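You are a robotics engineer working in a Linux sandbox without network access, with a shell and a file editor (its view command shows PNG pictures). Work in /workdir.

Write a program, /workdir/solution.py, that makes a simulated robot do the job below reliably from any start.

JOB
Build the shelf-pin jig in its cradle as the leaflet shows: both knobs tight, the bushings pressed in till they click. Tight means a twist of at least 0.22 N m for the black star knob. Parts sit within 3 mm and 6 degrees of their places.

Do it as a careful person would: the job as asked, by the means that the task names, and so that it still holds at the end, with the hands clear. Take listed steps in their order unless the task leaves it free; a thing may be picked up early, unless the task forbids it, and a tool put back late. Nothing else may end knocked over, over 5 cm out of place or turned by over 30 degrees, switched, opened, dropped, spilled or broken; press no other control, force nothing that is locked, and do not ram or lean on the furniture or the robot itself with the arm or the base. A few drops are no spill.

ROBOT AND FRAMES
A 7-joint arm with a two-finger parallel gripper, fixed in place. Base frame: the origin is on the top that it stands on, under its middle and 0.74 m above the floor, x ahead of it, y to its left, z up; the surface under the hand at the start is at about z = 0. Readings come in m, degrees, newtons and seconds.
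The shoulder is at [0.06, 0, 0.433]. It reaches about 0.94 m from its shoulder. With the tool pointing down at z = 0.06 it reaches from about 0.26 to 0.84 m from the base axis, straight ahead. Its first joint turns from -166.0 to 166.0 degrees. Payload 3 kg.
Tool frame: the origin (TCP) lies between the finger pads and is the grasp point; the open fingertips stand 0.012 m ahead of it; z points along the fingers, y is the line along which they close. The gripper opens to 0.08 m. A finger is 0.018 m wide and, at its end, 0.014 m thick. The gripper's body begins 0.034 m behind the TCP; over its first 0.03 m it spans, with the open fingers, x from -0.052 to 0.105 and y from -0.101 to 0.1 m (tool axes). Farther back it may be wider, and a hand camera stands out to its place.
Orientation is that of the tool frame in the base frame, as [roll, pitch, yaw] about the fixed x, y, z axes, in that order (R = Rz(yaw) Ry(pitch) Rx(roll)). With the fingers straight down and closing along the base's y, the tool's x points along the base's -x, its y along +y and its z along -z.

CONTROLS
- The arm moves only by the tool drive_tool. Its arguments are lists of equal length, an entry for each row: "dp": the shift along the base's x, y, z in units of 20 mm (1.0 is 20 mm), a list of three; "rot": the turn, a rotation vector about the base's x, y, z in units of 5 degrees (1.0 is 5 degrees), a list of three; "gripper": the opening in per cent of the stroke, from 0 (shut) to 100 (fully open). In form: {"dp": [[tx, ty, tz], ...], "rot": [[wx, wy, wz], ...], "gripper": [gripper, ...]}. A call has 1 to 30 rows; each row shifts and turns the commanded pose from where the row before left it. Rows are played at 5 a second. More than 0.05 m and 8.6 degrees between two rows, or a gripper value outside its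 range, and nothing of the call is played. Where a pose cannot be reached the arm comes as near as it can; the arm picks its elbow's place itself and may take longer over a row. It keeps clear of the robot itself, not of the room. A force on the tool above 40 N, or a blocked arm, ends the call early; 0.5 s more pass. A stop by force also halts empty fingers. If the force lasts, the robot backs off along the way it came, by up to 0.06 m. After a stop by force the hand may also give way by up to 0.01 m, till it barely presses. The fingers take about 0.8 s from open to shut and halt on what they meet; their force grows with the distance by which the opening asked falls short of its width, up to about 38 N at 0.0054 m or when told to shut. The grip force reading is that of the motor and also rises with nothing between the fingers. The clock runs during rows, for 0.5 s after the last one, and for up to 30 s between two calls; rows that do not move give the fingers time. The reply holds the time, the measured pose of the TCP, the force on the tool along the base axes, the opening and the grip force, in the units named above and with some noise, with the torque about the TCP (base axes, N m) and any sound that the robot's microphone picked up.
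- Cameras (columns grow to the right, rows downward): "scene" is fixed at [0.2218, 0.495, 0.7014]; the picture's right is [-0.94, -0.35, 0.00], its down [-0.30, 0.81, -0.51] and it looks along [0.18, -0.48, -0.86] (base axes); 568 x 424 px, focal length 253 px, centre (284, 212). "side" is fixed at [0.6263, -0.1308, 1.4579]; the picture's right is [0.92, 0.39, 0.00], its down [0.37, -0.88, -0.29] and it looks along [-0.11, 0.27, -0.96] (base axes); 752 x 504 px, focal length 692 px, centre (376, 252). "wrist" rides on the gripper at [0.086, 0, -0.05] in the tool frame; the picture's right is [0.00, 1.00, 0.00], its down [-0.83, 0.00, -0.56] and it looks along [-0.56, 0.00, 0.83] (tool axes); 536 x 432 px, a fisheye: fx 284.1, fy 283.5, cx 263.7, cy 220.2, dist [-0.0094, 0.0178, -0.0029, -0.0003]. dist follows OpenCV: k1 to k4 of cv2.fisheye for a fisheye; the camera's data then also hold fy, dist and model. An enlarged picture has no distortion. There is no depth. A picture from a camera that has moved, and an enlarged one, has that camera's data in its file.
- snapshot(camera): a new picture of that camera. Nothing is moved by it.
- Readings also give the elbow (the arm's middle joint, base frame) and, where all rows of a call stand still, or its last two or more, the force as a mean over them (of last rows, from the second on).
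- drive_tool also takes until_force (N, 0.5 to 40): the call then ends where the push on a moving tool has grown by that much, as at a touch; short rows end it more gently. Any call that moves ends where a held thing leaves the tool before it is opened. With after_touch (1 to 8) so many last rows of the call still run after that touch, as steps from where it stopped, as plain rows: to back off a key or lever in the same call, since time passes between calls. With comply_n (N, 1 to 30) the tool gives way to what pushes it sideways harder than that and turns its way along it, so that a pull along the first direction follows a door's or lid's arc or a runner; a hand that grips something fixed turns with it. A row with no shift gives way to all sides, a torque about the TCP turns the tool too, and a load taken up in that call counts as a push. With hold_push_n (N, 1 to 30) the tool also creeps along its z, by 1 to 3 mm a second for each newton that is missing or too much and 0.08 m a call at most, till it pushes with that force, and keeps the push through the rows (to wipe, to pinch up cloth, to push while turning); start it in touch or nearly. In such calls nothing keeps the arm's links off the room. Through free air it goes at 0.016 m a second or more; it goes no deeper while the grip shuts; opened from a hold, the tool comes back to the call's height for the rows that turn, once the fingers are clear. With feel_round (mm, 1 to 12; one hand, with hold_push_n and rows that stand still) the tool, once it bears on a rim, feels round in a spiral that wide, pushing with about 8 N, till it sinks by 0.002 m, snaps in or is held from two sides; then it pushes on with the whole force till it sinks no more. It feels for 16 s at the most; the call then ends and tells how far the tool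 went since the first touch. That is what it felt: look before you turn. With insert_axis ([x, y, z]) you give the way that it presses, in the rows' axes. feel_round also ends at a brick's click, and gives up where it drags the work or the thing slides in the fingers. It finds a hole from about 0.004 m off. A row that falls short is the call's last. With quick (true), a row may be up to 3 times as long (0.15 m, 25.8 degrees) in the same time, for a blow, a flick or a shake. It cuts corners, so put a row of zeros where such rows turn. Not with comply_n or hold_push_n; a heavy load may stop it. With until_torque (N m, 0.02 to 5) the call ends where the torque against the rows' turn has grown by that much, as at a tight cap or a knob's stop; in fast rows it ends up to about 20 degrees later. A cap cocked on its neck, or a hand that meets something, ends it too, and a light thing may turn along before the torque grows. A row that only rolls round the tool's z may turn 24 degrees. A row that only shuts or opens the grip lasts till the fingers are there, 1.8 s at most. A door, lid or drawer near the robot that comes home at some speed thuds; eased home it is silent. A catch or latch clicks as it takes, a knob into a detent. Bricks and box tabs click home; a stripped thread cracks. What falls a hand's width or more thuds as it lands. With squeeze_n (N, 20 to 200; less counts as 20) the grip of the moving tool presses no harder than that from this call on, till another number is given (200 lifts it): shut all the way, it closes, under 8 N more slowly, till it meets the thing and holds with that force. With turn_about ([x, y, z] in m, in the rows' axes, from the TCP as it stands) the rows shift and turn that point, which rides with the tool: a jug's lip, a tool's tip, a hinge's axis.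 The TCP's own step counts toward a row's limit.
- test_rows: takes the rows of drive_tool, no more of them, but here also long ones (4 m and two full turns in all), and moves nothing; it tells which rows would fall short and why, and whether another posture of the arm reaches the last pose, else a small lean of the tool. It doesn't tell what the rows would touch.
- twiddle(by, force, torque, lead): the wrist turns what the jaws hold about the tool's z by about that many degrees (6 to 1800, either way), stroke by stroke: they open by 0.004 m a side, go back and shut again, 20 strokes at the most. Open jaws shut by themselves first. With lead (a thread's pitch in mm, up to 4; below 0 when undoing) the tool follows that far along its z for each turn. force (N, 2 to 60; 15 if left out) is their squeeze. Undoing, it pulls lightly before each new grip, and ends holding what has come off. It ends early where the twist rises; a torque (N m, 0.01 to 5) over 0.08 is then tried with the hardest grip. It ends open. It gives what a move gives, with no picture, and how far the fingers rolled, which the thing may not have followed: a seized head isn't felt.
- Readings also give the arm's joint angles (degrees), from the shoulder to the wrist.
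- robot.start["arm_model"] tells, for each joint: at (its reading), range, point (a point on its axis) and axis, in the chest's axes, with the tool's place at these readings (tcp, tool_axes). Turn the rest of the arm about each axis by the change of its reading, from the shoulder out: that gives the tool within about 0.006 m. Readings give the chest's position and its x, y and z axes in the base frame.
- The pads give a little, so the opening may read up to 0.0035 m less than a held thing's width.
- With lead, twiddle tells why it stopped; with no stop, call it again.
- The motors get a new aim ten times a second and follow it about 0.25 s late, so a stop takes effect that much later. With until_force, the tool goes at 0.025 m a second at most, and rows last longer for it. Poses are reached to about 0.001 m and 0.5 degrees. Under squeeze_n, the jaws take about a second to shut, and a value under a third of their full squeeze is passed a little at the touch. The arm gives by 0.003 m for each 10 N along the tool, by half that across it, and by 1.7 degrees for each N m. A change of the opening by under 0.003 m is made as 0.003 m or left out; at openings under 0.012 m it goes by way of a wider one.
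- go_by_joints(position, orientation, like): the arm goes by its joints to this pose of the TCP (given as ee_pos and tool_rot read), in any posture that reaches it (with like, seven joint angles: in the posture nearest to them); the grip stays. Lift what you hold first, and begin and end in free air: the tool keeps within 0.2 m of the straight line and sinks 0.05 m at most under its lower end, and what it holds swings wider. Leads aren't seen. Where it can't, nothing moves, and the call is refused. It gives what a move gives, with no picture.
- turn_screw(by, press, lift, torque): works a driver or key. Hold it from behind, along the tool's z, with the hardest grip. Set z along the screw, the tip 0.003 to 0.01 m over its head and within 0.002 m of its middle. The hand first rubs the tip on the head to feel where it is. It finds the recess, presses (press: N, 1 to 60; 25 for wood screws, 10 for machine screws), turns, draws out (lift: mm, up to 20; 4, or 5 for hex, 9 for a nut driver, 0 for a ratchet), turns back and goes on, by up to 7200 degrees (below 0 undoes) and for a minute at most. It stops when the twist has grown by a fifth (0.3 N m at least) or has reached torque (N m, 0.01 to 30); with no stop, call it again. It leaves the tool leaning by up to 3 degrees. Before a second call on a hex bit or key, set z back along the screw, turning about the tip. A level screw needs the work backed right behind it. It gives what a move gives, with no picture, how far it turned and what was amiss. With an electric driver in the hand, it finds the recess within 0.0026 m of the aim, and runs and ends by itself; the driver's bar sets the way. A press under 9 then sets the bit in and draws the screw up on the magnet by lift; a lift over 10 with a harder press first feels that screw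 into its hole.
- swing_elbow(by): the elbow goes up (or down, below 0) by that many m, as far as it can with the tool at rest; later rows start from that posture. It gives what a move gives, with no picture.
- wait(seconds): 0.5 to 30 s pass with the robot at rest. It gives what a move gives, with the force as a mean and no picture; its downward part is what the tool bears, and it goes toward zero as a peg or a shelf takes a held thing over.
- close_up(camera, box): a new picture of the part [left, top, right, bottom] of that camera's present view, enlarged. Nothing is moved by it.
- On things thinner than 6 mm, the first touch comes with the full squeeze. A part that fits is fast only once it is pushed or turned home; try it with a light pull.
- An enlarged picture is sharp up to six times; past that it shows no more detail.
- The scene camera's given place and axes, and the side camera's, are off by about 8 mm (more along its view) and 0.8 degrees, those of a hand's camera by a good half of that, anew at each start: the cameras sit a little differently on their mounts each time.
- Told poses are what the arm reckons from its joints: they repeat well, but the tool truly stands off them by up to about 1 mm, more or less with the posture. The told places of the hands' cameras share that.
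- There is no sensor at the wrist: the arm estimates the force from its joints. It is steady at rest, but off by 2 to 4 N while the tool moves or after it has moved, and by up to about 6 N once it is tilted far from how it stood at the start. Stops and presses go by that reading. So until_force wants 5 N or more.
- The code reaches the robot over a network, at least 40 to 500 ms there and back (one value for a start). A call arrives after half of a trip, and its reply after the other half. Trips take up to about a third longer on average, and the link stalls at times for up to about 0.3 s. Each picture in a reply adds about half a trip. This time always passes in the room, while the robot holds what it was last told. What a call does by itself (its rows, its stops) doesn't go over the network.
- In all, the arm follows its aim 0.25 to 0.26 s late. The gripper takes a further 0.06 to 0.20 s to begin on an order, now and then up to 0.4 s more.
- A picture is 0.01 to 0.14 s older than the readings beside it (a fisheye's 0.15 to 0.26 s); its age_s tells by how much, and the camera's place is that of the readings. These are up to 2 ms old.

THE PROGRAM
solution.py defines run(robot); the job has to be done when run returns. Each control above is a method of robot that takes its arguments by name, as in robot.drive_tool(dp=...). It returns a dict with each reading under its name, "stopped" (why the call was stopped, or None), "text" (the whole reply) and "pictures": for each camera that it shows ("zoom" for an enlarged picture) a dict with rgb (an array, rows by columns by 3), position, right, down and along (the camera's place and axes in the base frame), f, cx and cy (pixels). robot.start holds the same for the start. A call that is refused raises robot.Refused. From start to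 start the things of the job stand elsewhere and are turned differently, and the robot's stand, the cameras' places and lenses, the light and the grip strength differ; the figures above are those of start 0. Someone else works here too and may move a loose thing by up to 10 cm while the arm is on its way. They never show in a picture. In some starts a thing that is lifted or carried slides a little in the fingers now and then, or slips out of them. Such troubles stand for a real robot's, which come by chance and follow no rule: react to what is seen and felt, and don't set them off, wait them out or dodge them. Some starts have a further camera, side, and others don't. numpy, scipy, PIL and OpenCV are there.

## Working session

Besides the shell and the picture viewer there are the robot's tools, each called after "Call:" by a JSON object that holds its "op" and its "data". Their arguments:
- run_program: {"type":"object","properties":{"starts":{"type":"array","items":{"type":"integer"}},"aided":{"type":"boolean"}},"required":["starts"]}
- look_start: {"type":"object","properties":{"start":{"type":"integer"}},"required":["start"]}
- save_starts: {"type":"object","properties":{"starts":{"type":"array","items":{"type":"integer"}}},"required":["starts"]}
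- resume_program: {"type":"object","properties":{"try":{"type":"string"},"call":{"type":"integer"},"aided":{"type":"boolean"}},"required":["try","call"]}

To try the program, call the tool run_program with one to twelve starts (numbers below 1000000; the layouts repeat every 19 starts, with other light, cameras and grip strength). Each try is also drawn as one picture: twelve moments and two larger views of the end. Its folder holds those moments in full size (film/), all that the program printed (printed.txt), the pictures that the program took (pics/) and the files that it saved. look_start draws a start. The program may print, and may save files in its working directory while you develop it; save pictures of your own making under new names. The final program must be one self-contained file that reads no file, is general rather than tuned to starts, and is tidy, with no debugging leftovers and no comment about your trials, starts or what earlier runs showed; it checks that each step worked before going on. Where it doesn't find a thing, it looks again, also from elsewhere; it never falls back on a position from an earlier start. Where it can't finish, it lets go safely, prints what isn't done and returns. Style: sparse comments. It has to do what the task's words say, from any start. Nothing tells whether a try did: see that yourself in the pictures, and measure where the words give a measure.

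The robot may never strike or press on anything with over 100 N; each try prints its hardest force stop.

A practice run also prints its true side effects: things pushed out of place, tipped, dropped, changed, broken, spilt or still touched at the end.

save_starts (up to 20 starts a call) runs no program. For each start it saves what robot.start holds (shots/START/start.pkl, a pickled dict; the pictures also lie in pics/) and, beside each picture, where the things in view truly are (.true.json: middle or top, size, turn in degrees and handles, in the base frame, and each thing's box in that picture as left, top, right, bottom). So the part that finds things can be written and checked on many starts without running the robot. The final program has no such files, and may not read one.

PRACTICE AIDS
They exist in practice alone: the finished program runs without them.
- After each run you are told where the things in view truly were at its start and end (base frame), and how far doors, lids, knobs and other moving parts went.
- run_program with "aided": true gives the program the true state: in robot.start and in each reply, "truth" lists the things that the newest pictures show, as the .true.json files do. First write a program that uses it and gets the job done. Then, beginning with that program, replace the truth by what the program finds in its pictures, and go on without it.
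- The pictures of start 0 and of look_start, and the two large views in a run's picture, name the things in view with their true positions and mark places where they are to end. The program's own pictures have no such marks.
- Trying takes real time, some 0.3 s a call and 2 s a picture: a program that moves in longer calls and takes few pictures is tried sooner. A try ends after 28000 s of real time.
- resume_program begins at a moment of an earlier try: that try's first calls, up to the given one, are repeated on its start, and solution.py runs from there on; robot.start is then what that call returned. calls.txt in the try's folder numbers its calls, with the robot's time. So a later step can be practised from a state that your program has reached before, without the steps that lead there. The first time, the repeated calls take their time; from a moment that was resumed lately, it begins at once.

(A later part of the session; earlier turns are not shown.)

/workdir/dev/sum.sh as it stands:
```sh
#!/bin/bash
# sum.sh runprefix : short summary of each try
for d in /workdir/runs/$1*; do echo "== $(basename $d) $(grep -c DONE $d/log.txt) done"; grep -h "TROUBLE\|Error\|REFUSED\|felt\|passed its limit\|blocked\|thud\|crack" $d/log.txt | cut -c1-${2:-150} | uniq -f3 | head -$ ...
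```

Call:
{"op": "run_program", "data": {"starts": [45,52,40,42,43,44,46,47,48,49]}}

```text
start 45: the program ran to its end; ended at 1303 s after 867 calls; force stops 3, the hardest at 45 N; side effects: none; picture: runs/034_start45/film.png
truly, at the start (base frame, m): studded maple fence middle [0.484, -0.039, 0.027], turned -139.0 degrees; blue guide plate middle [0.111, -0.286, 0.018], turned -28.0 degrees; red index pin middle [0.416, 0.308, 0.018], turned 0.0 degrees; white nylon washer middle [0.266, -0.17, 0.029], turned -130.0 degrees; white nylon washer middle [0.309, -0.206, 0.029], turned -130.0 degrees; steel drill bushing middle [0.255, 0.097, 0.011], turned 102.0 degrees; steel drill bushing middle [0.317, 0.265, 0.011], turned 1.0 degrees; steel drill bushing middle [0.6, 0.376, 0.011], turned 92.0 degrees; steel drill bushing middle [0.314, 0.173, 0.011], turned -26.0 degrees; steel drill bushing middle [0.548, 0.157, 0.009], turned -38.0 degrees; black star knob middle [0.421, 0.062, 0.023], turned -138.0 degrees; black star knob middle [0.306, 0.084, 0.013], turned 61.0 degrees; jig leaflet middle [0.554, -0.197, 0.133], turned -136.0 degrees; knob holder middle [0.232, -0.142, 0.017], turned -130.0 degrees
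truly, at the end (base frame, m): studded maple fence middle [0.376, 0.031, 0.039], turned -131.0 degrees; blue guide plate middle [0.362, 0.042, 0.044], turned -131.0 degrees; red index pin middle [0.296, -0.007, 0.055], turned 47.0 degrees; white nylon washer middle [0.298, -0.058, 0.053], turned -145.0 degrees; white nylon washer middle [0.454, 0.119, 0.053], turned -54.0 degrees; steel drill bushing middle [0.402, 0.113, 0.049], turned -18.0 degrees; steel drill bushing middle [0.36, 0.065, 0.049], turned 48.0 degrees; steel drill bushing middle [0.318, 0.017, 0.049], turned 177.0 degrees; steel drill bushing middle [0.381, 0.089, 0.049], turned 20.0 degrees; steel drill bushing middle [0.339, 0.041, 0.049], turned 50.0 degrees; black star knob middle [0.297, -0.057, 0.067], turned 151.0 degrees; black star knob middle [0.454, 0.12, 0.067], turned 80.0 degrees; jig leaflet middle [0.554, -0.197, 0.133], turned -136.0 degrees; knob holder middle [0.232, -0.142, 0.017], turned -130.0 degrees; bushing holder middle [0.613, 0.214, 0.009], turned -122.0 degrees
The jig is built.

start 52: the program ran to its end; ended at 1134 s after 740 calls; force stops 0; side effects: none; picture: runs/034_start52/film.png
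truly, at the start (base frame, m): studded maple fence middle [0.314, 0.499, 0.027], turned -85.0 degrees; blue guide plate middle [0.376, 0.075, 0.016], turned 143.0 degrees; red index pin middle [0.148, 0.439, 0.018], turned -51.0 degrees; white nylon washer middle [0.238, 0.264, 0.029], turned -95.0 degrees; white nylon washer middle [0.293, 0.26, 0.029], turned -95.0 degrees; steel drill bushing middle [0.062, 0.614, 0.011], turned 73.0 degrees; steel drill bushing middle [0.039, 0.789, 0.009], turned -100.0 degrees; steel drill bushing middle [0.263, 0.643, 0.011], turned -82.0 degrees; steel drill bushing middle [0.274, 0.536, 0.011], turned 74.0 degrees; steel drill bushing middle [0.364, 0.684, 0.011], turned -21.0 degrees; black star knob middle [0.384, 0.407, 0.011], turned -98.0 degrees; black star knob middle [0.203, 0.459, 0.023], turned 124.0 degrees; jig leaflet middle [0.535, 0.496, 0.133], turned -80.0 degrees; knob holder middle [0.193, 0.268, 0.017], turned -95.0 degrees; plate rest middle [0.269, 0.123, 0.006], turned -85.0 degrees
truly, at the end (base frame, m): studded maple fence middle [0.233, 0.491, 0.039], turned -85.0 degrees; blue guide plate middle [0.215, 0.491, 0.044], turned -85.0 degrees; red index pin middle [0.206, 0.41, 0.055], turned -122.0 degrees; white nylon washer middle [0.244, 0.374, 0.053], turned -73.0 degrees; white nylon washer middle [0.223, 0.61, 0.053], turned -33.0 degrees; steel drill bushing middle [0.191, 0.569, 0.049], turned 53.0 degrees; steel drill bushing middle [0.197, 0.505, 0.049], turned -134.0 degrees; steel drill bushing middle [0.194, 0.537, 0.049], turned 7.0 degrees; steel drill bushing middle [0.2, 0.473, 0.049], turned 146.0 degrees; steel drill bushing middle [0.203, 0.441, 0.049], turned -83.0 degrees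; black star knob middle [0.244, 0.373, 0.067], turned -108.0 degrees; black star knob middle [0.221, 0.608, 0.067], turned -140.0 degrees; knob holder middle [0.193, 0.268, 0.017], turned -95.0 degrees; jig leaflet middle [0.535, 0.496, 0.133], turned -80.0 degrees; plate rest middle [0.269, 0.123, 0.006], turned -85.0 degrees; bushing holder middle [0.147, 0.734, 0.009], turned -90.0 degrees
The jig is built.

start 40: the program ran to its end; ended at 1355 s after 801 calls; force stops 0; side effects: none; picture: runs/034_start40/film.png
truly, at the start (base frame, m): studded maple fence middle [0.389, 0.401, 0.027], turned 5.0 degrees; blue guide plate middle [0.781, 0.387, 0.018], turned 117.0 degrees; red index pin middle [0.434, 0.207, 0.018], turned 44.0 degrees; white nylon washer middle [0.619, 0.356, 0.029], turned -2.0 degrees; white nylon washer middle [0.622, 0.411, 0.029], turned -2.0 degrees; steel drill bushing middle [0.279, 0.103, 0.011], turned 160.0 degrees; steel drill bushing middle [0.409, 0.251, 0.011], turned -164.0 degrees; steel drill bushing middle [0.236, 0.139, 0.011], turned 22.0 degrees; steel drill bushing middle [-0.002, 0.308, 0.011], turned 106.0 degrees; steel drill bushing middle [0.2, 0.402, 0.011], turned -139.0 degrees; black star knob middle [0.404, 0.477, 0.011], turned 136.0 degrees; black star knob middle [0.517, 0.473, 0.011], turned 81.0 degrees; knob holder middle [0.618, 0.311, 0.017], turned -2.0 degrees; plate rest middle [0.781, 0.387, 0.006], turned 27.0 degrees; jig leaflet middle [0.338, 0.626, 0.133], turned 5.0 degrees; bushing holder middle [0.132, 0.278, 0.009], turned 6.0 degrees
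truly, at the end (base frame, m): studded maple fence middle [0.399, 0.324, 0.039], turned 6.0 degrees; blue guide plate middle [0.402, 0.306, 0.044], turned 6.0 degrees; red index pin middle [0.483, 0.298, 0.055], turned 82.0 degrees; white nylon washer middle [0.282, 0.313, 0.053], turned -23.0 degrees; white nylon washer middle [0.516, 0.337, 0.053], turned -20.0 degrees; steel drill bushing middle [0.324, 0.281, 0.049], turned -96.0 degrees; steel drill bushing middle [0.356, 0.284, 0.049], turned -104.0 degrees; steel drill bushing middle [0.451, 0.294, 0.049], turned 10.0 degrees; steel drill bushing middle [0.419, 0.291, 0.049], turned 22.0 degrees; steel drill bushing middle [0.388, 0.287, 0.049], turned -159.0 degrees; black star knob middle [0.515, 0.337, 0.067], turned 145.0 degrees; black star knob middle [0.281, 0.313, 0.067], turned 114.0 degrees; knob holder middle [0.618, 0.311, 0.017], turned -2.0 degrees; jig leaflet middle [0.338, 0.626, 0.133], turned 5.0 degrees; plate rest middle [0.781, 0.387, 0.006], turned 27.0 degrees
The jig is built.

start 42: the program ran to its end; ended at 1604 s after 881 calls; force stops 3, the hardest at 49 N; side effects: none; picture: runs/034_start42/film.png
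truly, at the start (base frame, m): studded maple fence middle [0.441, 0.286, 0.027], turned -13.0 degrees; blue guide plate middle [0.84, 0.154, 0.018], turned 98.0 degrees; red index pin middle [0.302, 0.091, 0.018], turned -149.0 degrees; white nylon washer middle [0.697, 0.245, 0.029], turned 0.0 degrees; white nylon washer middle [0.696, 0.3, 0.029], turned 0.0 degrees; steel drill bushing middle [0.074, 0.249, 0.011], turned 149.0 degrees; steel drill bushing middle [0.438, 0.125, 0.011], turned -39.0 degrees; steel drill bushing middle [0.237, -0.05, 0.011], turned -99.0 degrees; steel drill bushing middle [0.151, 0.299, 0.011], turned 63.0 degrees; steel drill bushing middle [0.397, 0.36, 0.011], turned 163.0 degrees; black star knob middle [0.602, 0.108, 0.011], turned 15.0 degrees; black star knob middle [0.612, 0.161, 0.013], turned -52.0 degrees
truly, at the end (base frame, m): studded maple fence middle [0.429, 0.201, 0.039], turned -1.0 degrees; blue guide plate middle [0.429, 0.183, 0.044], turned 0.0 degrees; red index pin middle [0.509, 0.166, 0.055], turned -67.0 degrees; white nylon washer middle [0.311, 0.202, 0.053], turned -82.0 degrees; white nylon washer middle [0.547, 0.2, 0.053], turned -40.0 degrees; steel drill bushing middle [0.477, 0.166, 0.049], turned 74.0 degrees; steel drill bushing middle [0.349, 0.167, 0.049], turned 31.0 degrees; steel drill bushing middle [0.381, 0.167, 0.049], turned 98.0 degrees; steel drill bushing middle [0.445, 0.166, 0.049], turned -50.0 degrees; steel drill bushing middle [0.413, 0.166, 0.049], turned 115.0 degrees; black star knob middle [0.546, 0.2, 0.067], turned -134.0 degrees; black star knob middle [0.312, 0.201, 0.067], turned -71.0 degrees; knob holder middle [0.697, 0.2, 0.017], turned 0.0 degrees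; jig leaflet middle [0.429, 0.499, 0.133], turned -4.0 degrees; plate rest middle [0.84, 0.154, 0.006], turned 8.0 degrees
The jig is built.

start 43: the program ran to its end; ended at 1406 s after 776 calls; force stops 1, the hardest at 40 N; side effects: none; picture: runs/034_start43/film.png
truly, at the start (base frame, m): studded maple fence middle [0.394, 0.055, 0.027], turned -132.0 degrees; blue guide plate middle [0.186, -0.244, 0.018], turned -52.0 degrees; red index pin middle [0.544, 0.105, 0.018], turned 165.0 degrees; white nylon washer middle [0.289, -0.165, 0.029], turned -132.0 degrees; white nylon washer middle [0.33, -0.202, 0.029], turned -132.0 degrees; steel drill bushing middle [0.501, 0.09, 0.011], turned -65.0 degrees; steel drill bushing middle [0.304, 0.35, 0.011], turned -34.0 degrees; steel drill bushing middle [0.457, 0.038, 0.011], turned -112.0 degrees; steel drill bushing middle [0.263, 0.232, 0.011], turned 152.0 degrees; steel drill bushing middle [0.579, 0.139, 0.011], turned -163.0 degrees; black star knob middle [0.372, 0.148, 0.023], turned -85.0 degrees; black star knob middle [0.276, 0.153, 0.011], turned 109.0 degrees; bushing holder middle [0.503, 0.314, 0.009], turned -129.0 degrees; jig leaflet middle [0.627, -0.025, 0.133], turned -129.0 degrees
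truly, at the end (base frame, m): studded maple fence middle [0.345, 0.093, 0.039], turned -129.0 degrees; blue guide plate middle [0.332, 0.105, 0.044], turned -129.0 degrees; red index pin middle [0.269, 0.053, 0.055], turned 81.0 degrees; white nylon washer middle [0.42, 0.185, 0.053], turned -76.0 degrees; white nylon washer middle [0.271, 0.002, 0.053], turned -175.0 degrees; steel drill bushing middle [0.289, 0.078, 0.049], turned -11.0 degrees; steel drill bushing middle [0.329, 0.128, 0.049], turned -12.0 degrees; steel drill bushing middle [0.37, 0.177, 0.049], turned -56.0 degrees; steel drill bushing middle [0.309, 0.103, 0.049], turned 62.0 degrees; steel drill bushing middle [0.349, 0.153, 0.049], turned -109.0 degrees; black star knob middle [0.271, 0.001, 0.067], turned -60.0 degrees; black star knob middle [0.42, 0.186, 0.067], turned 97.0 degrees; jig leaflet middle [0.627, -0.025, 0.133], turned -129.0 degrees; knob holder middle [0.255, -0.135, 0.017], turned -132.0 degrees; bushing holder middle [0.503, 0.314, 0.009], turned -129.0 degrees
The jig is built.

start 44: the program ran to its end; ended at 1067 s after 737 calls; force stops 0; side effects: none; picture: runs/034_start44/film.png
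truly, at the start (base frame, m): studded maple fence middle [0.406, 0.627, 0.027], turned 85.0 degrees; blue guide plate middle [0.342, 0.01, 0.006], turned -126.0 degrees; red index pin middle [0.217, 0.548, 0.018], turned 146.0 degrees; white nylon washer middle [0.285, 0.245, 0.029], turned -88.0 degrees; white nylon washer middle [0.34, 0.247, 0.029], turned -88.0 degrees; steel drill bushing middle [0.411, 0.443, 0.011], turned -174.0 degrees; steel drill bushing middle [0.129, 0.697, 0.011], turned -164.0 degrees; steel drill bushing middle [0.201, 0.593, 0.011], turned 75.0 degrees; steel drill bushing middle [0.341, 0.632, 0.011], turned -8.0 degrees; steel drill bushing middle [0.351, 0.539, 0.01], turned -99.0 degrees; black star knob middle [0.274, 0.518, 0.023], turned 134.0 degrees; black star knob middle [0.426, 0.246, 0.011], turned 92.0 degrees; knob holder middle [0.24, 0.243, 0.017], turned -88.0 degrees; bushing holder middle [0.295, 0.729, 0.009], turned -95.0 degrees; jig leaflet middle [0.6, 0.461, 0.133], turned -89.0 degrees; plate rest middle [0.256, 0.09, 0.006], turned -95.0 degrees
truly, at the end (base frame, m): studded maple fence middle [0.288, 0.459, 0.039], turned 85.0 degrees; blue guide plate middle [0.271, 0.46, 0.044], turned -95.0 degrees; red index pin middle [0.246, 0.382, 0.055], turned 93.0 degrees; white nylon washer middle [0.277, 0.342, 0.053], turned -89.0 degrees; white nylon washer middle [0.299, 0.576, 0.053], turned -47.0 degrees; steel drill bushing middle [0.252, 0.445, 0.049], turned -112.0 degrees; steel drill bushing middle [0.258, 0.509, 0.049], turned -179.0 degrees; steel drill bushing middle [0.261, 0.541, 0.049], turned 108.0 degrees; steel drill bushing middle [0.255, 0.477, 0.049], turned -18.0 degrees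; steel drill bushing middle [0.249, 0.414, 0.049], turned -65.0 degrees; black star knob middle [0.297, 0.576, 0.067], turned -175.0 degrees; black star knob middle [0.276, 0.343, 0.067], turned 103.0 degrees; knob holder middle [0.24, 0.243, 0.017], turned -88.0 degrees; plate rest middle [0.254, 0.091, 0.006], turned -95.0 degrees; jig leaflet middle [0.6, 0.461, 0.133], turned -89.0 degrees
The jig is built.

start 46: the program ran to its end; ended at 1063 s after 718 calls; force stops 1, the hardest at 44 N; side effects: none; picture: runs/034_start46/film.png
truly, at the start (base frame, m): studded maple fence middle [0.332, 0.478, 0.027], turned -84.0 degrees; blue guide plate middle [0.398, 0.083, 0.018], turned 2.0 degrees; red index pin middle [0.052, 0.681, 0.018], turned 69.0 degrees; white nylon washer middle [0.287, 0.192, 0.029], turned -92.0 degrees; white nylon washer middle [0.342, 0.19, 0.029], turned -92.0 degrees; steel drill bushing middle [0.081, 0.572, 0.011], turned 172.0 degrees; steel drill bushing middle [0.338, 0.694, 0.011], turned -37.0 degrees; steel drill bushing middle [0.244, 0.572, 0.011], turned -4.0 degrees; steel drill bushing middle [0.056, 0.528, 0.011], turned -151.0 degrees; steel drill bushing middle [0.38, 0.593, 0.011], turned 6.0 degrees; black star knob middle [0.19, 0.42, 0.023], turned -88.0 degrees; black star knob middle [0.39, 0.196, 0.013], turned -24.0 degrees; bushing holder middle [0.171, 0.706, 0.009], turned -84.0 degrees
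truly, at the end (base frame, m): studded maple fence middle [0.219, 0.44, 0.039], turned -84.0 degrees; blue guide plate middle [0.201, 0.437, 0.044], turned -84.0 degrees; red index pin middle [0.193, 0.356, 0.055], turned -1.0 degrees; white nylon washer middle [0.206, 0.557, 0.053], turned -49.0 degrees; white nylon washer middle [0.231, 0.323, 0.053], turned -102.0 degrees; steel drill bushing middle [0.189, 0.388, 0.049], turned 136.0 degrees; steel drill bushing middle [0.179, 0.483, 0.049], turned 52.0 degrees; steel drill bushing middle [0.176, 0.515, 0.049], turned 15.0 degrees; steel drill bushing middle [0.186, 0.419, 0.049], turned 142.0 degrees; steel drill bushing middle [0.183, 0.451, 0.049], turned 92.0 degrees; black star knob middle [0.207, 0.557, 0.067], turned -23.0 degrees; black star knob middle [0.231, 0.323, 0.067], turned 145.0 degrees; knob holder middle [0.242, 0.194, 0.017], turned -92.0 degrees; plate rest middle [0.398, 0.083, 0.006], turned -88.0 degrees; jig leaflet middle [0.534, 0.53, 0.133], turned -79.0 degrees
The jig is built.

start 47: the program ran to its end; ended at 1261 s after 822 calls; force stops 1, the hardest at 40 N; side effects: none; picture: runs/034_start47/film.png
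truly, at the start (base frame, m): studded maple fence middle [0.438, -0.046, 0.027], turned -135.0 degrees; blue guide plate middle [0.077, -0.267, 0.018], turned -64.0 degrees; red index pin middle [0.383, 0.155, 0.018], turned -103.0 degrees; white nylon washer middle [0.223, -0.203, 0.029], turned -138.0 degrees; white nylon washer middle [0.26, -0.244, 0.029], turned -138.0 degrees; steel drill bushing middle [0.512, 0.28, 0.01], turned 48.0 degrees; steel drill bushing middle [0.742, 0.135, 0.011], turned -32.0 degrees; steel drill bushing middle [0.557, 0.389, 0.011], turned 86.0 degrees; steel drill bushing middle [0.651, 0.281, 0.011], turned -104.0 degrees; steel drill bushing middle [0.353, 0.272, 0.011], turned 78.0 degrees; black star knob middle [0.217, -0.104, 0.011], turned -64.0 degrees; black star knob middle [0.272, 0.023, 0.011], turned 35.0 degrees; jig leaflet middle [0.597, -0.185, 0.133], turned -133.0 degrees; knob holder middle [0.193, -0.169, 0.017], turned -138.0 degrees
truly, at the end (base frame, m): studded maple fence middle [0.395, -0.004, 0.039], turned 41.0 degrees; blue guide plate middle [0.384, 0.01, 0.044], turned -139.0 degrees; red index pin middle [0.313, -0.03, 0.055], turned 142.0 degrees; white nylon washer middle [0.485, 0.074, 0.053], turned -79.0 degrees; white nylon washer middle [0.306, -0.081, 0.053], turned -109.0 degrees; steel drill bushing middle [0.434, 0.075, 0.049], turned -9.0 degrees; steel drill bushing middle [0.409, 0.054, 0.049], turned 58.0 degrees; steel drill bushing middle [0.361, 0.012, 0.049], turned 164.0 degrees; steel drill bushing middle [0.337, -0.009, 0.049], turned 4.0 degrees; steel drill bushing middle [0.385, 0.033, 0.049], turned 76.0 degrees; black star knob middle [0.305, -0.081, 0.067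], turned -171.0 degrees; black star knob middle [0.485, 0.074, 0.067], turned 15.0 degrees; jig leaflet middle [0.597, -0.185, 0.133], turned -133.0 degrees; knob holder middle [0.193, -0.169, 0.017], turned -138.0 degrees; bushing holder middle [0.579, 0.186, 0.009], turned -133.0 degrees
The jig is built.

start 48: the program ran to its end; ended at 1203 s after 768 calls; force stops 1, the hardest at 40 N; side effects: none; picture: runs/034_start48/film.png
truly, at the start (base frame, m): studded maple fence middle [0.389, -0.377, 0.027], turned -88.0 degrees; blue guide plate middle [0.278, -0.788, 0.018], turned 19.0 degrees; red index pin middle [0.414, -0.162, 0.018], turned 98.0 degrees; white nylon washer middle [0.302, -0.649, 0.029], turned -93.0 degrees; white nylon washer middle [0.356, -0.652, 0.029], turned -93.0 degrees; steel drill bushing middle [0.43, -0.212, 0.011], turned -64.0 degrees; steel drill bushing middle [0.077, -0.205, 0.011], turned -91.0 degrees; steel drill bushing middle [0.459, -0.485, 0.011], turned -28.0 degrees; steel drill bushing middle [0.271, -0.235, 0.011], turned 45.0 degrees; steel drill bushing middle [0.433, -0.058, 0.011], turned 156.0 degrees; black star knob middle [0.178, -0.513, 0.011], turned 14.0 degrees; black star knob middle [0.306, -0.354, 0.023], turned 153.0 degrees; knob holder middle [0.257, -0.647, 0.017], turned -93.0 degrees
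truly, at the end (base frame, m): studded maple fence middle [0.321, -0.417, 0.039], turned -85.0 degrees; blue guide plate middle [0.302, -0.418, 0.044], turned -85.0 degrees; red index pin middle [0.292, -0.499, 0.055], turned 130.0 degrees; white nylon washer middle [0.31, -0.299, 0.053], turned -128.0 degrees; white nylon washer middle [0.33, -0.534, 0.053], turned -97.0 degrees; steel drill bushing middle [0.281, -0.371, 0.049], turned -127.0 degrees; steel drill bushing middle [0.29, -0.467, 0.049], turned 63.0 degrees; steel drill bushing middle [0.278, -0.34, 0.049], turned -85.0 degrees; steel drill bushing middle [0.287, -0.435, 0.049], turned 49.0 degrees; steel drill bushing middle [0.284, -0.403, 0.049], turned 129.0 degrees; black star knob middle [0.332, -0.534, 0.067], turned 12.0 degrees; black star knob middle [0.31, -0.299, 0.067], turned 167.0 degrees; knob holder middle [0.257, -0.647, 0.017], turned -93.0 degrees; plate rest middle [0.278, -0.789, 0.006], turned -71.0 degrees; jig leaflet middle [0.632, -0.437, 0.133], turned -93.0 degrees
The jig is built.

start 49: the program ran to its end; ended at 1174 s after 788 calls; force stops 0; side effects: none; picture: runs/034_start49/film.png
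truly, at the start (base frame, m): studded maple fence middle [0.349, -0.269, 0.027], turned -171.0 degrees; blue guide plate middle [-0.048, -0.326, 0.018], turned -74.0 degrees; red index pin middle [0.481, -0.112, 0.018], turned -177.0 degrees; white nylon washer middle [0.121, -0.282, 0.029], turned 177.0 degrees; white nylon washer middle [0.118, -0.337, 0.029], turned 177.0 degrees; steel drill bushing middle [0.571, -0.056, 0.011], turned -7.0 degrees; steel drill bushing middle [0.438, -0.338, 0.011], turned 96.0 degrees; steel drill bushing middle [0.742, -0.228, 0.011], turned -45.0 degrees; steel drill bushing middle [0.418, -0.113, 0.011], turned -51.0 degrees; steel drill bushing middle [0.532, -0.213, 0.011], turned 136.0 degrees; black star knob middle [0.177, -0.177, 0.022], turned -5.0 degrees; black star knob middle [0.3, -0.166, 0.023], turned 132.0 degrees; jig leaflet middle [0.341, -0.516, 0.133], turned -176.0 degrees; bushing holder middle [0.622, -0.186, 0.009], turned -180.0 degrees; knob holder middle [0.123, -0.237, 0.017], turned 177.0 degrees
truly, at the end (base frame, m): studded maple fence middle [0.352, -0.204, 0.039], turned -180.0 degrees; blue guide plate middle [0.352, -0.186, 0.044], turned -180.0 degrees; red index pin middle [0.272, -0.17, 0.055], turned 79.0 degrees; white nylon washer middle [0.234, -0.204, 0.053], turned 155.0 degrees; white nylon washer middle [0.469, -0.204, 0.053], turned -128.0 degrees; steel drill bushing middle [0.4, -0.169, 0.049], turned -54.0 degrees; steel drill bushing middle [0.336, -0.169, 0.049], turned 28.0 degrees; steel drill bushing middle [0.368, -0.169, 0.049], turned -117.0 degrees; steel drill bushing middle [0.304, -0.169, 0.049], turned 36.0 degrees; steel drill bushing middle [0.432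, -0.169, 0.049], turned 113.0 degrees; black star knob middle [0.235, -0.203, 0.067], turned 16.0 degrees; black star knob middle [0.47, -0.202, 0.067], turned 90.0 degrees; jig leaflet middle [0.341, -0.516, 0.133], turned -176.0 degrees; knob holder middle [0.123, -0.237, 0.017], turned 177.0 degrees; bushing holder middle [0.622, -0.186, 0.009], turned -180.0 degrees; plate rest middle [-0.001, -0.275, 0.006], turned 163.0 degrees
The jig is built.
```

```bash
cd /workdir; dev/sum.sh 034 130 6; cat src/i_job.py
```

```text
== 034_start40 18 done
[c529 958s v133] TROUBLE the bushing is not where it was
[c693 1194s v169] REFUSED go_by_joints it found no way there; nothing moved [  5.  25.  51. 157. 109. -20. -28.] [0.26 0.18 0.14]
[c696 1200s v169] REFUSED go_by_joints it found no way there; nothing moved [ 35.  32.   7. 157.  64.  -5.  37.] [0.32 0.13 0.06]
[c700 1212s v169] REFUSED go_by_joints it found no way there; nothing moved [ 69.  38. -41. 155.  23.  11.  98.] [0.4  0.02 0.09]
== 034_start42 18 done
[c559 1072s v137]    drive_tool {'until_force': 33} [347.2 167.1  72.1] F [-1.4 -2.6  2.5] w 0 stopped in row 11: the force on the
[c655 1225s v157]    drive_tool {'until_force': 33} [411.9 165.5  72. ] F [-1.2 -1.  -0.7] w 1.7 stopped in row 12: the force on t
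[c728 1351s v175]    drive_tool {'until_force': 6} [ 73.6 243.5  35.9] F [-3.8 -1.4  0.2] w 0 stopped in row 11: the force on the 
== 034_start43 18 done
[c266 427s v70] TROUBLE the fingers missed the knob
[c610 1154s v147] REFUSED go_by_joints it found no way there; nothing moved [  65.   31.  -52.  150. -111.  -26.   92.] [0.33 0.13
[c633 1190s v151]    drive_tool {'until_force': 33} [329.  129.   72.2] F [-0.2  1.   1.2] w 0 stopped in row 10: the force on the
[c761 1379s v180]   felt [1.33 0.58 0.98]
== 034_start44 18 done
[c99 133s v29]   felt [-1.1   2.85 -0.8 ]
== 034_start45 18 done
[c150 208s v40] REFUSED go_by_joints it found no way there; nothing moved [   9.   16.   -7.  168.  -25.   -4. -202.] [0.36 0.04 0
[c503 865s v119] TROUBLE the bushing slipped out of the fingers
[c537 905s v129] REFUSED go_by_joints it found no way there; nothing moved [  39.   18.  -28.  159.  -72.  -10. -167.] [0.37 0.14 
[c541 915s v129] REFUSED go_by_joints it found no way there; nothing moved [   4.   15.    9.  161.  -19.    4. -160.] [0.4  0.11 
[c565 949s v133]    drive_tool {'until_force': 33} [401.7 113.6  72.4] F [ 0.2 -0.4  1.7] w 0 stopped in row 10: the force on the 
[c609 997s v143]    drive_tool {'until_force': 33} [380.9  89.6  72.6] F [ 0.5 -1.8  0.4] w 4.6 stopped in row 10: the force on th
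== 034_start46 18 done
[c106 149s v30]   felt [-1.54  0.9   0.11]
[c671 1002s v163]    drive_tool {'until_force': 33} [189.4 388.1  72.4] F [-4.4  1.3  0.9] w 4.1 stopped in row 10: the force on t
[c705 1049s v172]   felt [ 0.6  -1.41 -2.28]
== 034_start47 18 done
[c85 139s v26] REFUSED go_by_joints it found no way there; nothing moved [  45.  -12.  -67.  148.  -89.   25. -147.] [ 0.52 -0.17 
[c89 152s v26] REFUSED go_by_joints it found no way there; nothing moved [  47.  -57.  -62.  140.  -49.   80. -193.] [ 0.43 -0.18 
[c91 152s v26] REFUSED go_by_joints it found no way there; nothing moved [  68.    0.  -92.  135.  -83.   16. -142.] [ 0.59 -0.21 
[c95 161s v26] REFUSED go_by_joints it found no way there; nothing moved [  73.  -37.  -91.  136.  -48.   55. -190.] [ 0.52 -0.16 
[c97 161s v26] REFUSED go_by_joints it found no way there; nothing moved [  68.    1.  -90.  116.  -79.   24. -137.] [ 0.68 -0.25 
[c101 172s v26] REFUSED go_by_joints it found no way there; nothing moved [  83.  -42.  -89.  111.  -44.   75. -187.] [ 0.59 -0.21
== 034_start48 18 done
[c670 1077s v164]    drive_tool {'until_force': 33} [ 286.6 -434.3   72.2] F [-0.4 -0.4  0.8] w 0 stopped in row 19: the force on 
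== 034_start49 18 done
[c553 903s v134] TROUBLE the fingers missed the bushing
[c774 1155s v187]   felt [ 0.44 -0.7   0.53]
== 034_start52 18 done

# ---------------------------------------------------------------- the job

JIG = Board("jig", 292, 76, 80)
FENCE_SEAT = (0, 18.85, 25)
PLATE_SEAT = (0, -18, 19)
WASHER_HEIGHT, KNOB_HEIGHT, BUSHING_HEIGHT, PIN_HEIGHT, CLICK_TRAVEL = 28, 42, 7, 11, 2
THREAD_LENGTH, THREAD_PITCH = 8.5 * MM, 1.25 * MM
LOBE, KNOB_STROKE, KNOB_SWEEP = 72, 180, 216
TWIST_LIMIT, PRESS_FORCE = 0.6, 33
KNOB_GRASP = Pose(about(2, 90) @ about(0, 180), np.array([0, -1.2, 7]) * MM).inverse()


def knob_grasps(knob):
    return [knob.pose.turned(about(2, spin)) @ KNOB_GRASP.turned(about(2, side))
            for spin in range(0, 360, LOBE) for side in (0, 180)]


def sighted(shape, seat, views, above=0.0):
    """The pose of such a part that the views show in the seat, or up to so far above it; else None."""
    if shape is PIN:  # On its red ring it has few edges, but it is red from the hole to its top.
        axis = seat(np.outer(np.arange(-5, 18), UP) * MM)
        red = [colours(view.sample(view.project(axis)[None]))["red"].mean() for view in views if view.shows(axis).all()]
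        LOG("red", red)
        return seat if min(red, default=0) > 0.85 else None
    pose, score = best_of(
        fit(shape, seat @ level(0, 0, rise, spin), views, [3, 1.5, 1], [0.3, 0.3, 3, 0.5, 0.5, 6], view_slack=0.2 * MM)
        for spin in shape.spins for rise in np.arange(0, above + MM, 4 * MM))
    off = seat.local(pose.p)
    LOG("seen in", off / MM, pose.tilt, score)
    return pose if score > 0.45 and norm(off[:2]) < 2.5 * MM and -4 * MM < off[2] < above + 2.5 * MM else None


class Job:
    def __init__(self, robot):
        self.scene = Scene()
        self.arm = Arm(robot, self.scene)
        self.lookout = Lookout(self.arm)
        self.handler = Handler(self.arm, self.lookout)
        self.brought = False

    def steps(self):
        step = functools.partial
        steps = [("finding the parts", self.lookout.survey), ("fence", self.set_fence), ("guide plate", self.set_plate)]
        steps += [(f"washer {k}", step(self.set_washer, x)) for k, x in enumerate(FENCE.studs, 1)]
        steps += [(f"knob {k}", step(self.set_knob, x)) for k, x in enumerate(FENCE.studs, 1)]
        for k, hole in enumerate(PLATE.bushing_holes, 1):
            steps += [(f"bushing {k}", step(self.set_bushing, hole)), (f"click {k}", step(self.press_bushing, hole))]
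        return steps + [("index pin", self.set_pin)]

    def attempt(self, step, times=10):
        self.brought = False
        for self.handler.setbacks in range(times):
            try:
                self.look_for_dropped()
                if self.handler.setbacks in (2, 5, 8):
                    self.put_down()
                step()
                return True
            except (Trouble, self.arm.robot.Refused) as trouble:
                LOG("TROUBLE", trouble)
                print(f"Trouble: {trouble}.")
        return False

    def look_for_dropped(self):
        dropped, self.arm.dropped = self.arm.dropped, None
        if dropped:
            self.arm.grip(dropped.shape.width + 12 * MM)
            if isinstance(dropped.shape, Turned):
                self.lookout.inspect(dropped.pose.p)

    def build(self):
        steps = self.steps()
        while steps and self.attempt(steps[0][1]):
            LOG("DONE", steps[0][0])
            steps.pop(0)
        if not self.attempt(self.put_down, 3):
            self.attempt(self.let_go, 1)
        self.attempt(self.stand_clear, 3)
        print("Not done: " + ", ".join(name for name, _ in steps) + "." if steps else "The jig is built.")

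    def put_down(self):
        if self.arm.load:
            self.handler.park()

    def let_go(self):
        """Lowers the held part onto whatever is under it."""
        arm = self.arm
        for _ in range(20):
            if not arm.load or not arm.move(arm.pose.lifted(-0.03), 0.01, rest=0, until_force=7):
                break
        if arm.load:
            self.handler.release()

    def stand_clear(self):
        arm = self.arm
        arm.withdraw()
        joints = arm.overhead(arm.joints, 0.3)
        if joints is not None:
            arm.travel(forward(joints)[0], joints)

    def seat_on(self, base, x, y, z):
        return self.scene.all(base)[0].pose @ level(x * MM, y * MM, z * MM)

    def clear_cradle(self):
        """Takes away the small parts that the jig would meet, cover or put out of the hand's reach."""
        site, body = Scene(), hand(40 * MM)
        jig = site.add(JIG, self.lookout.cradle.pose)

        def hemmed_in(thing):
            return self.handler.setbacks < 3 and all(
                site.clearance(placed(body, Pose(tool_axes(yaw, pitch), thing.pose.p))) < 3 * MM
                for pitch in (0, 22, 40) for yaw in range(0, 360, 10))

        def in_the_way():
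            return [thing for thing in self.scene.strays()
                    if JIG.contains(jig.pose.local(thing.balls[:, :3])).any() or hemmed_in(thing)]

        for _ in range(8):
            if not in_the_way():
                return
            self.put_down()
            self.lookout.inspect(in_the_way()[0].pose.p)
            for thing in [thing for thing in in_the_way() if not thing.guesses][:1]:
                self.handler.take(thing)
                self.put_down()
        raise Trouble("the cradle could not be cleared")

    def stroke_cost(self, tool):
        """How much a stroke of screwing from this pose would be hampered."""
        joints = self.arm.posture(tool)
        if joints is None:
            return 0
        swept = [placed(PALM, tool.turned(about(2, roll))) for roll in range(0, KNOB_SWEEP, 12)]
        return (max(0, joints[6] + KNOB_SWEEP + 10 - JOINT_HIGH[6]) / 4
                + max(0, 8 - self.scene.clearance(np.concatenate(swept)) / MM))

    def headroom(self, seat):
        """How far over its seat the held part has to stop, so that the fingers stay clear."""
        arm = self.arm
        fingers = placed(hand(arm.width, arm.width + 8 * MM), arm.load.pose.inverse())
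        touchable = self.scene.all(PLATE) if arm.load.shape is PIN else ()  # Let go early, the pin may bounce out.
        return next((rise for rise in np.arange(-2, 8.5, 0.5) * MM
                     if self.scene.clearance(placed(fingers, seat.lifted(rise)), touchable, 3 * MM) >= 2 * MM), 8.5 * MM)

    def bring(self, seat, yaws, height):
        """Brings the held part over its seat; returns the seat, turned as the part will go in."""
        arm, options = self.arm, []
        for turned in (seat.turned(about(2, yaw)) for yaw in yaws):
            tool = turned.lifted(9 * MM) @ arm.load.pose.inverse()
            options.append((self.stroke_cost(tool) if arm.load.shape is KNOB else self.headroom(turned) / MM / 3, tool))
        tool = self.handler.approach(options, hand(arm.width, arm.width + 8 * MM), height=height)
        self.brought = True
        LOG("bring", tool, arm.joints)
        return Pose((tool @ arm.load.pose).R, seat.p)

    def aim(self, pose, speed, **options):
        """Moves the held part to the pose."""
        return self.arm.move(pose @ self.arm.load.pose.inverse(), speed, **options)

    def check_ready(self):
        self.handler.check_hold()
        if not ready(self.arm.load):
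            raise Trouble(f"the {self.arm.load.shape.name} has turned in the fingers")

    def lower(self, seat, entry):
        """Lets the held part down; where it lands on a rim, entry above its seat, it feels its way in."""
        arm, end = self.arm, seat.lifted(self.headroom(seat))

        def stuck():
            off = arm.carried()[0].pose.p - seat.p
            return off[2] > max(entry - 4 * MM, end.p[2] - seat.p[2] + 2 * MM) or norm(off[:2]) > 5 * MM

        self.aim(seat.lifted(entry + 4 * MM), 0.03)
        if self.aim(end.lifted(3 * MM), 0.01, rest=0, until_force=7):
            self.aim(end, 0.004, until_force=7)
        for spiral in (3, 5):
            if stuck():
                arm.stay(2, hold_push_n=8, feel_round=spiral, insert_axis=[0, 0, -1])
                LOG("  felt", (arm.carried()[0].pose.p - seat.p) / MM)
        LOG("  lowered", (arm.carried()[0].pose.p - seat.p) / MM)
        if stuck():
            raise Trouble(f"the {arm.load.shape.name} did not go in")

    def set_bar(self, shape, seat, yaws, entry):
        self.handler.fetch(shape)
        turned = self.bring(seat, yaws, 0.06)
        self.aim(turned.lifted(entry + 25 * MM), 0.08)
        self.check_ready()
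        self.lower(turned, entry)
        self.handler.release(14 * MM)
        thing, views = self.lookout.locate(shape)
        off = turned.inverse() @ thing.pose
        LOG("seated", off)
        if norm(off.p) > 3.5 * MM or off.tilt > 3 or min(angle(off.R[:, 0], heading(yaw)) for yaw in yaws) > 1.5:
            raise Trouble(f"the {shape.name} does not sit right")
        thing.pose = fit(shape, seat, views, [3, 1.5, 1], [2, 2, 0, 0, 0, 1], view_slack=0.3 * MM).pose
        LOG("  level", seat.inverse() @ thing.pose)
        thing.fitted = True

    def set_fence(self):
        self.clear_cradle()
        self.set_bar(FENCE, self.seat_on(CRADLE, *FENCE_SEAT), (0, 180), 11 * MM)

    def set_plate(self):
        self.clear_cradle()
        self.set_bar(PLATE, self.seat_on(FENCE, *PLATE_SEAT), (0,), 27 * MM)

    def line_up(self, shape, base, seat, entry):
        """Holds such a part just over its seat on the base; returns the seat as seen from there."""
        arm, base = self.arm, self.scene.all(base)[0]
        self.handler.fetch(shape)
        seat = self.bring(seat, range(0, 360, 15), 0.065)
        mouth = seat.p + UP * (entry + shape.bounds[0, 2])
        arm.stay()
        views = [arm.close_up(mouth, 25 * MM)]
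        self.aim(seat.lifted(entry + 16 * MM), 0.08, rest=2)
        views.append(arm.close_up(mouth, 25 * MM))
        self.check_ready()
        others = [thing for thing in self.scene.things if thing.fitted and thing is not base] + arm.carried()
        found = fit(base.shape, base.pose, views, [3, 1.5, 0.7], [2, 2, 0.3, 0, 0, 0], view_slack=0, behind=others)
        LOG("target", (found.pose.p - base.pose.p) / MM, found.score)
        if found.score < 0.25:
            raise Trouble(f"the {base.shape.name} has left its place")
        return seat.moved(found.pose.p - base.pose.p)

    def confirm(self, shape, seat, above=0.0):
        """Looks whether such a part is in the seat, from where the hand is, then from elsewhere; returns it."""
        arm = self.arm
        arm.withdraw()
        arm.stay()
        near = shape is not PIN and norm(arm.pose.p - seat.p) < 0.15 and arm.preview(arm.pose).shows(seat.p)
        pose = (near and sighted(shape, seat, [arm.close_up(seat.p, 32 * MM)], above)
                or sighted(shape, seat, self.lookout.inspect(seat.p), above))
        for thing in self.scene.strays():
            if pose and norm((thing.pose.p - pose.p)[:2]) < 10 * MM:
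                self.scene.forget(thing)
        return pose and self.scene.add(shape, pose)

    def left_in(self, shape, seat, above=0.0):
        """The part that a setback has left in the seat, if any."""
        return self.brought and not self.arm.load and self.confirm(shape, seat, above)

    def set_small(self, shape, base, place, entry):
        seat = self.seat_on(base, *place)
        thing = self.left_in(shape, seat)
        if not thing:
            seat = self.line_up(shape, base, seat, entry)
            self.arm.clicks = 0
            self.lower(seat, entry)
            self.handler.release(8 * MM)
            thing = self.confirm(shape, seat)
        if not thing:
            raise Trouble(f"the {shape.name} does not sit right")
        thing.fitted = True

    def set_washer(self, x):
        self.set_small(WASHER, FENCE, (x, 0, WASHER_HEIGHT), 15 * MM)

    def set_bushing(self, hole):
        self.set_small(BUSHING, PLATE, (*hole, BUSHING_HEIGHT), 10 * MM)

    def set_pin(self):
        self.set_small(PIN, PLATE, (*PLATE.pin_hole, PIN_HEIGHT), 13 * MM)

    def stroke(self, knob, tool, degrees, push=0.0):
        """Turns the gripped knob by one stroke and lets go; tells whether its twist stopped the arm."""
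        arm, grasp = self.arm, knob.pose.inverse() @ tool

        def screwed(roll):
            return knob.pose @ level(0, 0, -roll / 360 * THREAD_PITCH, -roll)

        before = arm.twist
        arm.follow([screwed(roll).lifted(-push) @ grasp for roll in range(6, degrees + 1, 6)], until_torque=TWIST_LIMIT)
        roll, stalled = (tool.yaw - arm.pose.yaw + 10) % 360 - 10, "torque" in arm.stopped
        LOG("  stroke", roll, before, arm.twist, arm.width / MM, arm.joints[6], stalled)
        knob.pose = screwed(roll)
        arm.grip(KNOB.width + 12 * MM)
        return stalled

    def start_knob(self, seat):
        """Sets a knob on the stud and turns it into the thread."""
        arm = self.arm
        seat = self.line_up(KNOB, FENCE, seat, THREAD_LENGTH)
        self.aim(seat.lifted(THREAD_LENGTH + 5 * MM), 0.03)
        self.aim(seat, 0.006, until_force=6)
        LOG("  landed", (arm.carried()[0].pose.p - seat.p) / MM)
        if arm.carried()[0].pose.p[2] > seat.p[2] + THREAD_LENGTH + 0.8 * MM:
            arm.stay(2, hold_push_n=6, feel_round=2, insert_axis=[0, 0, -1])
            LOG("  felt", (arm.carried()[0].pose.p - seat.p) / MM)
        knob, arm.load = self.scene.add(KNOB, Pose(seat.R, arm.carried()[0].pose.p)), None
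        self.stroke(knob, arm.pose, KNOB_STROKE, 1.5 * MM)
        return self.confirm(KNOB, seat, THREAD_LENGTH)

    def screw_down(self, knob, seat):
        """Turns the knob stroke by stroke; tells whether it withstood the hardest grip twice running."""
        arm, firm = self.arm, 0
        arm.grip(KNOB.width + 12 * MM)
        options = [(self.stroke_cost(tool), tool) for tool in knob_grasps(knob)]
        tool = first = self.handler.approach(options, hand(arm.width), [knob])
        self.handler.close_in(tool)
        for _ in range(20):
            arm.grip(0)
            if arm.width < 0.8 * KNOB.width:
                break
            stalled = self.stroke(knob, tool, LOBE // 2 if firm else KNOB_STROKE)
            knob.pose = knob.pose.lifted(max(0, seat.p[2] - knob.pose.p[2]))
            seen = sighted(KNOB, knob.pose, [arm.close_up(knob.pose.p, 28 * MM)], 2 * MM) or knob.pose
            lag = (seen.yaw - knob.pose.yaw + LOBE / 2) % LOBE - LOBE / 2
            LOG("  lag", lag, (knob.pose.p - seat.p)[2] / MM)
            knob.pose = knob.pose.turned(about(2, lag))
            firm = firm + 1 if stalled or abs(lag) > LOBE / 4 else 0
            if firm == 2:
                return True
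            tool = min(knob_grasps(knob), key=lambda grasp: (first.yaw - grasp.yaw + 5) % 360)
            back = (tool.yaw - arm.pose.yaw + 60) % 360 - 60
            arm.follow([tool.turned(about(2, roll)) for roll in np.linspace(back, 0, int(abs(back) / 8) + 2)[1:]])
        arm.grip(KNOB.width + 12 * MM)
        return False

    def set_knob(self, x):
        seat = self.seat_on(FENCE, x, 0, KNOB_HEIGHT)
        knob = self.left_in(KNOB, seat, THREAD_LENGTH) or self.start_knob(seat)
        if not knob:
            raise Trouble("the knob did not catch on its stud")
        knob.pose = level(*knob.pose.p, knob.pose.yaw)
        knob = self.screw_down(knob, seat) and self.confirm(KNOB, seat)
        if not knob:
            raise Trouble("the knob is not down and tight")
        knob.fitted = True

    def press_bushing(self, hole):
        """Presses the newest bushing home with the shut fingertips."""
        arm, bushing = self.arm, [thing for thing in self.scene.all(BUSHING) if thing.fitted][-1]
        home = self.seat_on(PLATE, *hole, BUSHING_HEIGHT - CLICK_TRAVEL).p[2]
        touch = np.r_[bushing.pose.p[:2], home + BUSHING.bounds[1, 2] + FINGER[:, 2].max()]
        arm.withdraw()
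        arm.grip(0)
        yaws = bearing(-arm.pose.R[:, 0]) + np.arange(0, 360, 15)
        tool = self.handler.approach([(0, Pose(tool_axes(yaw), touch)) for yaw in yaws], hand(0), [bushing], 0.05)
        arm.move(tool.lifted(7 * MM), 0.06)
        arm.move(tool.lifted(-15 * MM), 0.005, until_force=PRESS_FORCE)
        proud = arm.pose.p[2] - touch[2]
        arm.withdraw()
        LOG("pressed", proud / MM, arm.clicks)
        if not (arm.clicks or self.handler.setbacks > 1 and proud < 1.5 * MM):
            raise Trouble("the bushing did not click")


def run(robot):
    Job(robot).build()
```

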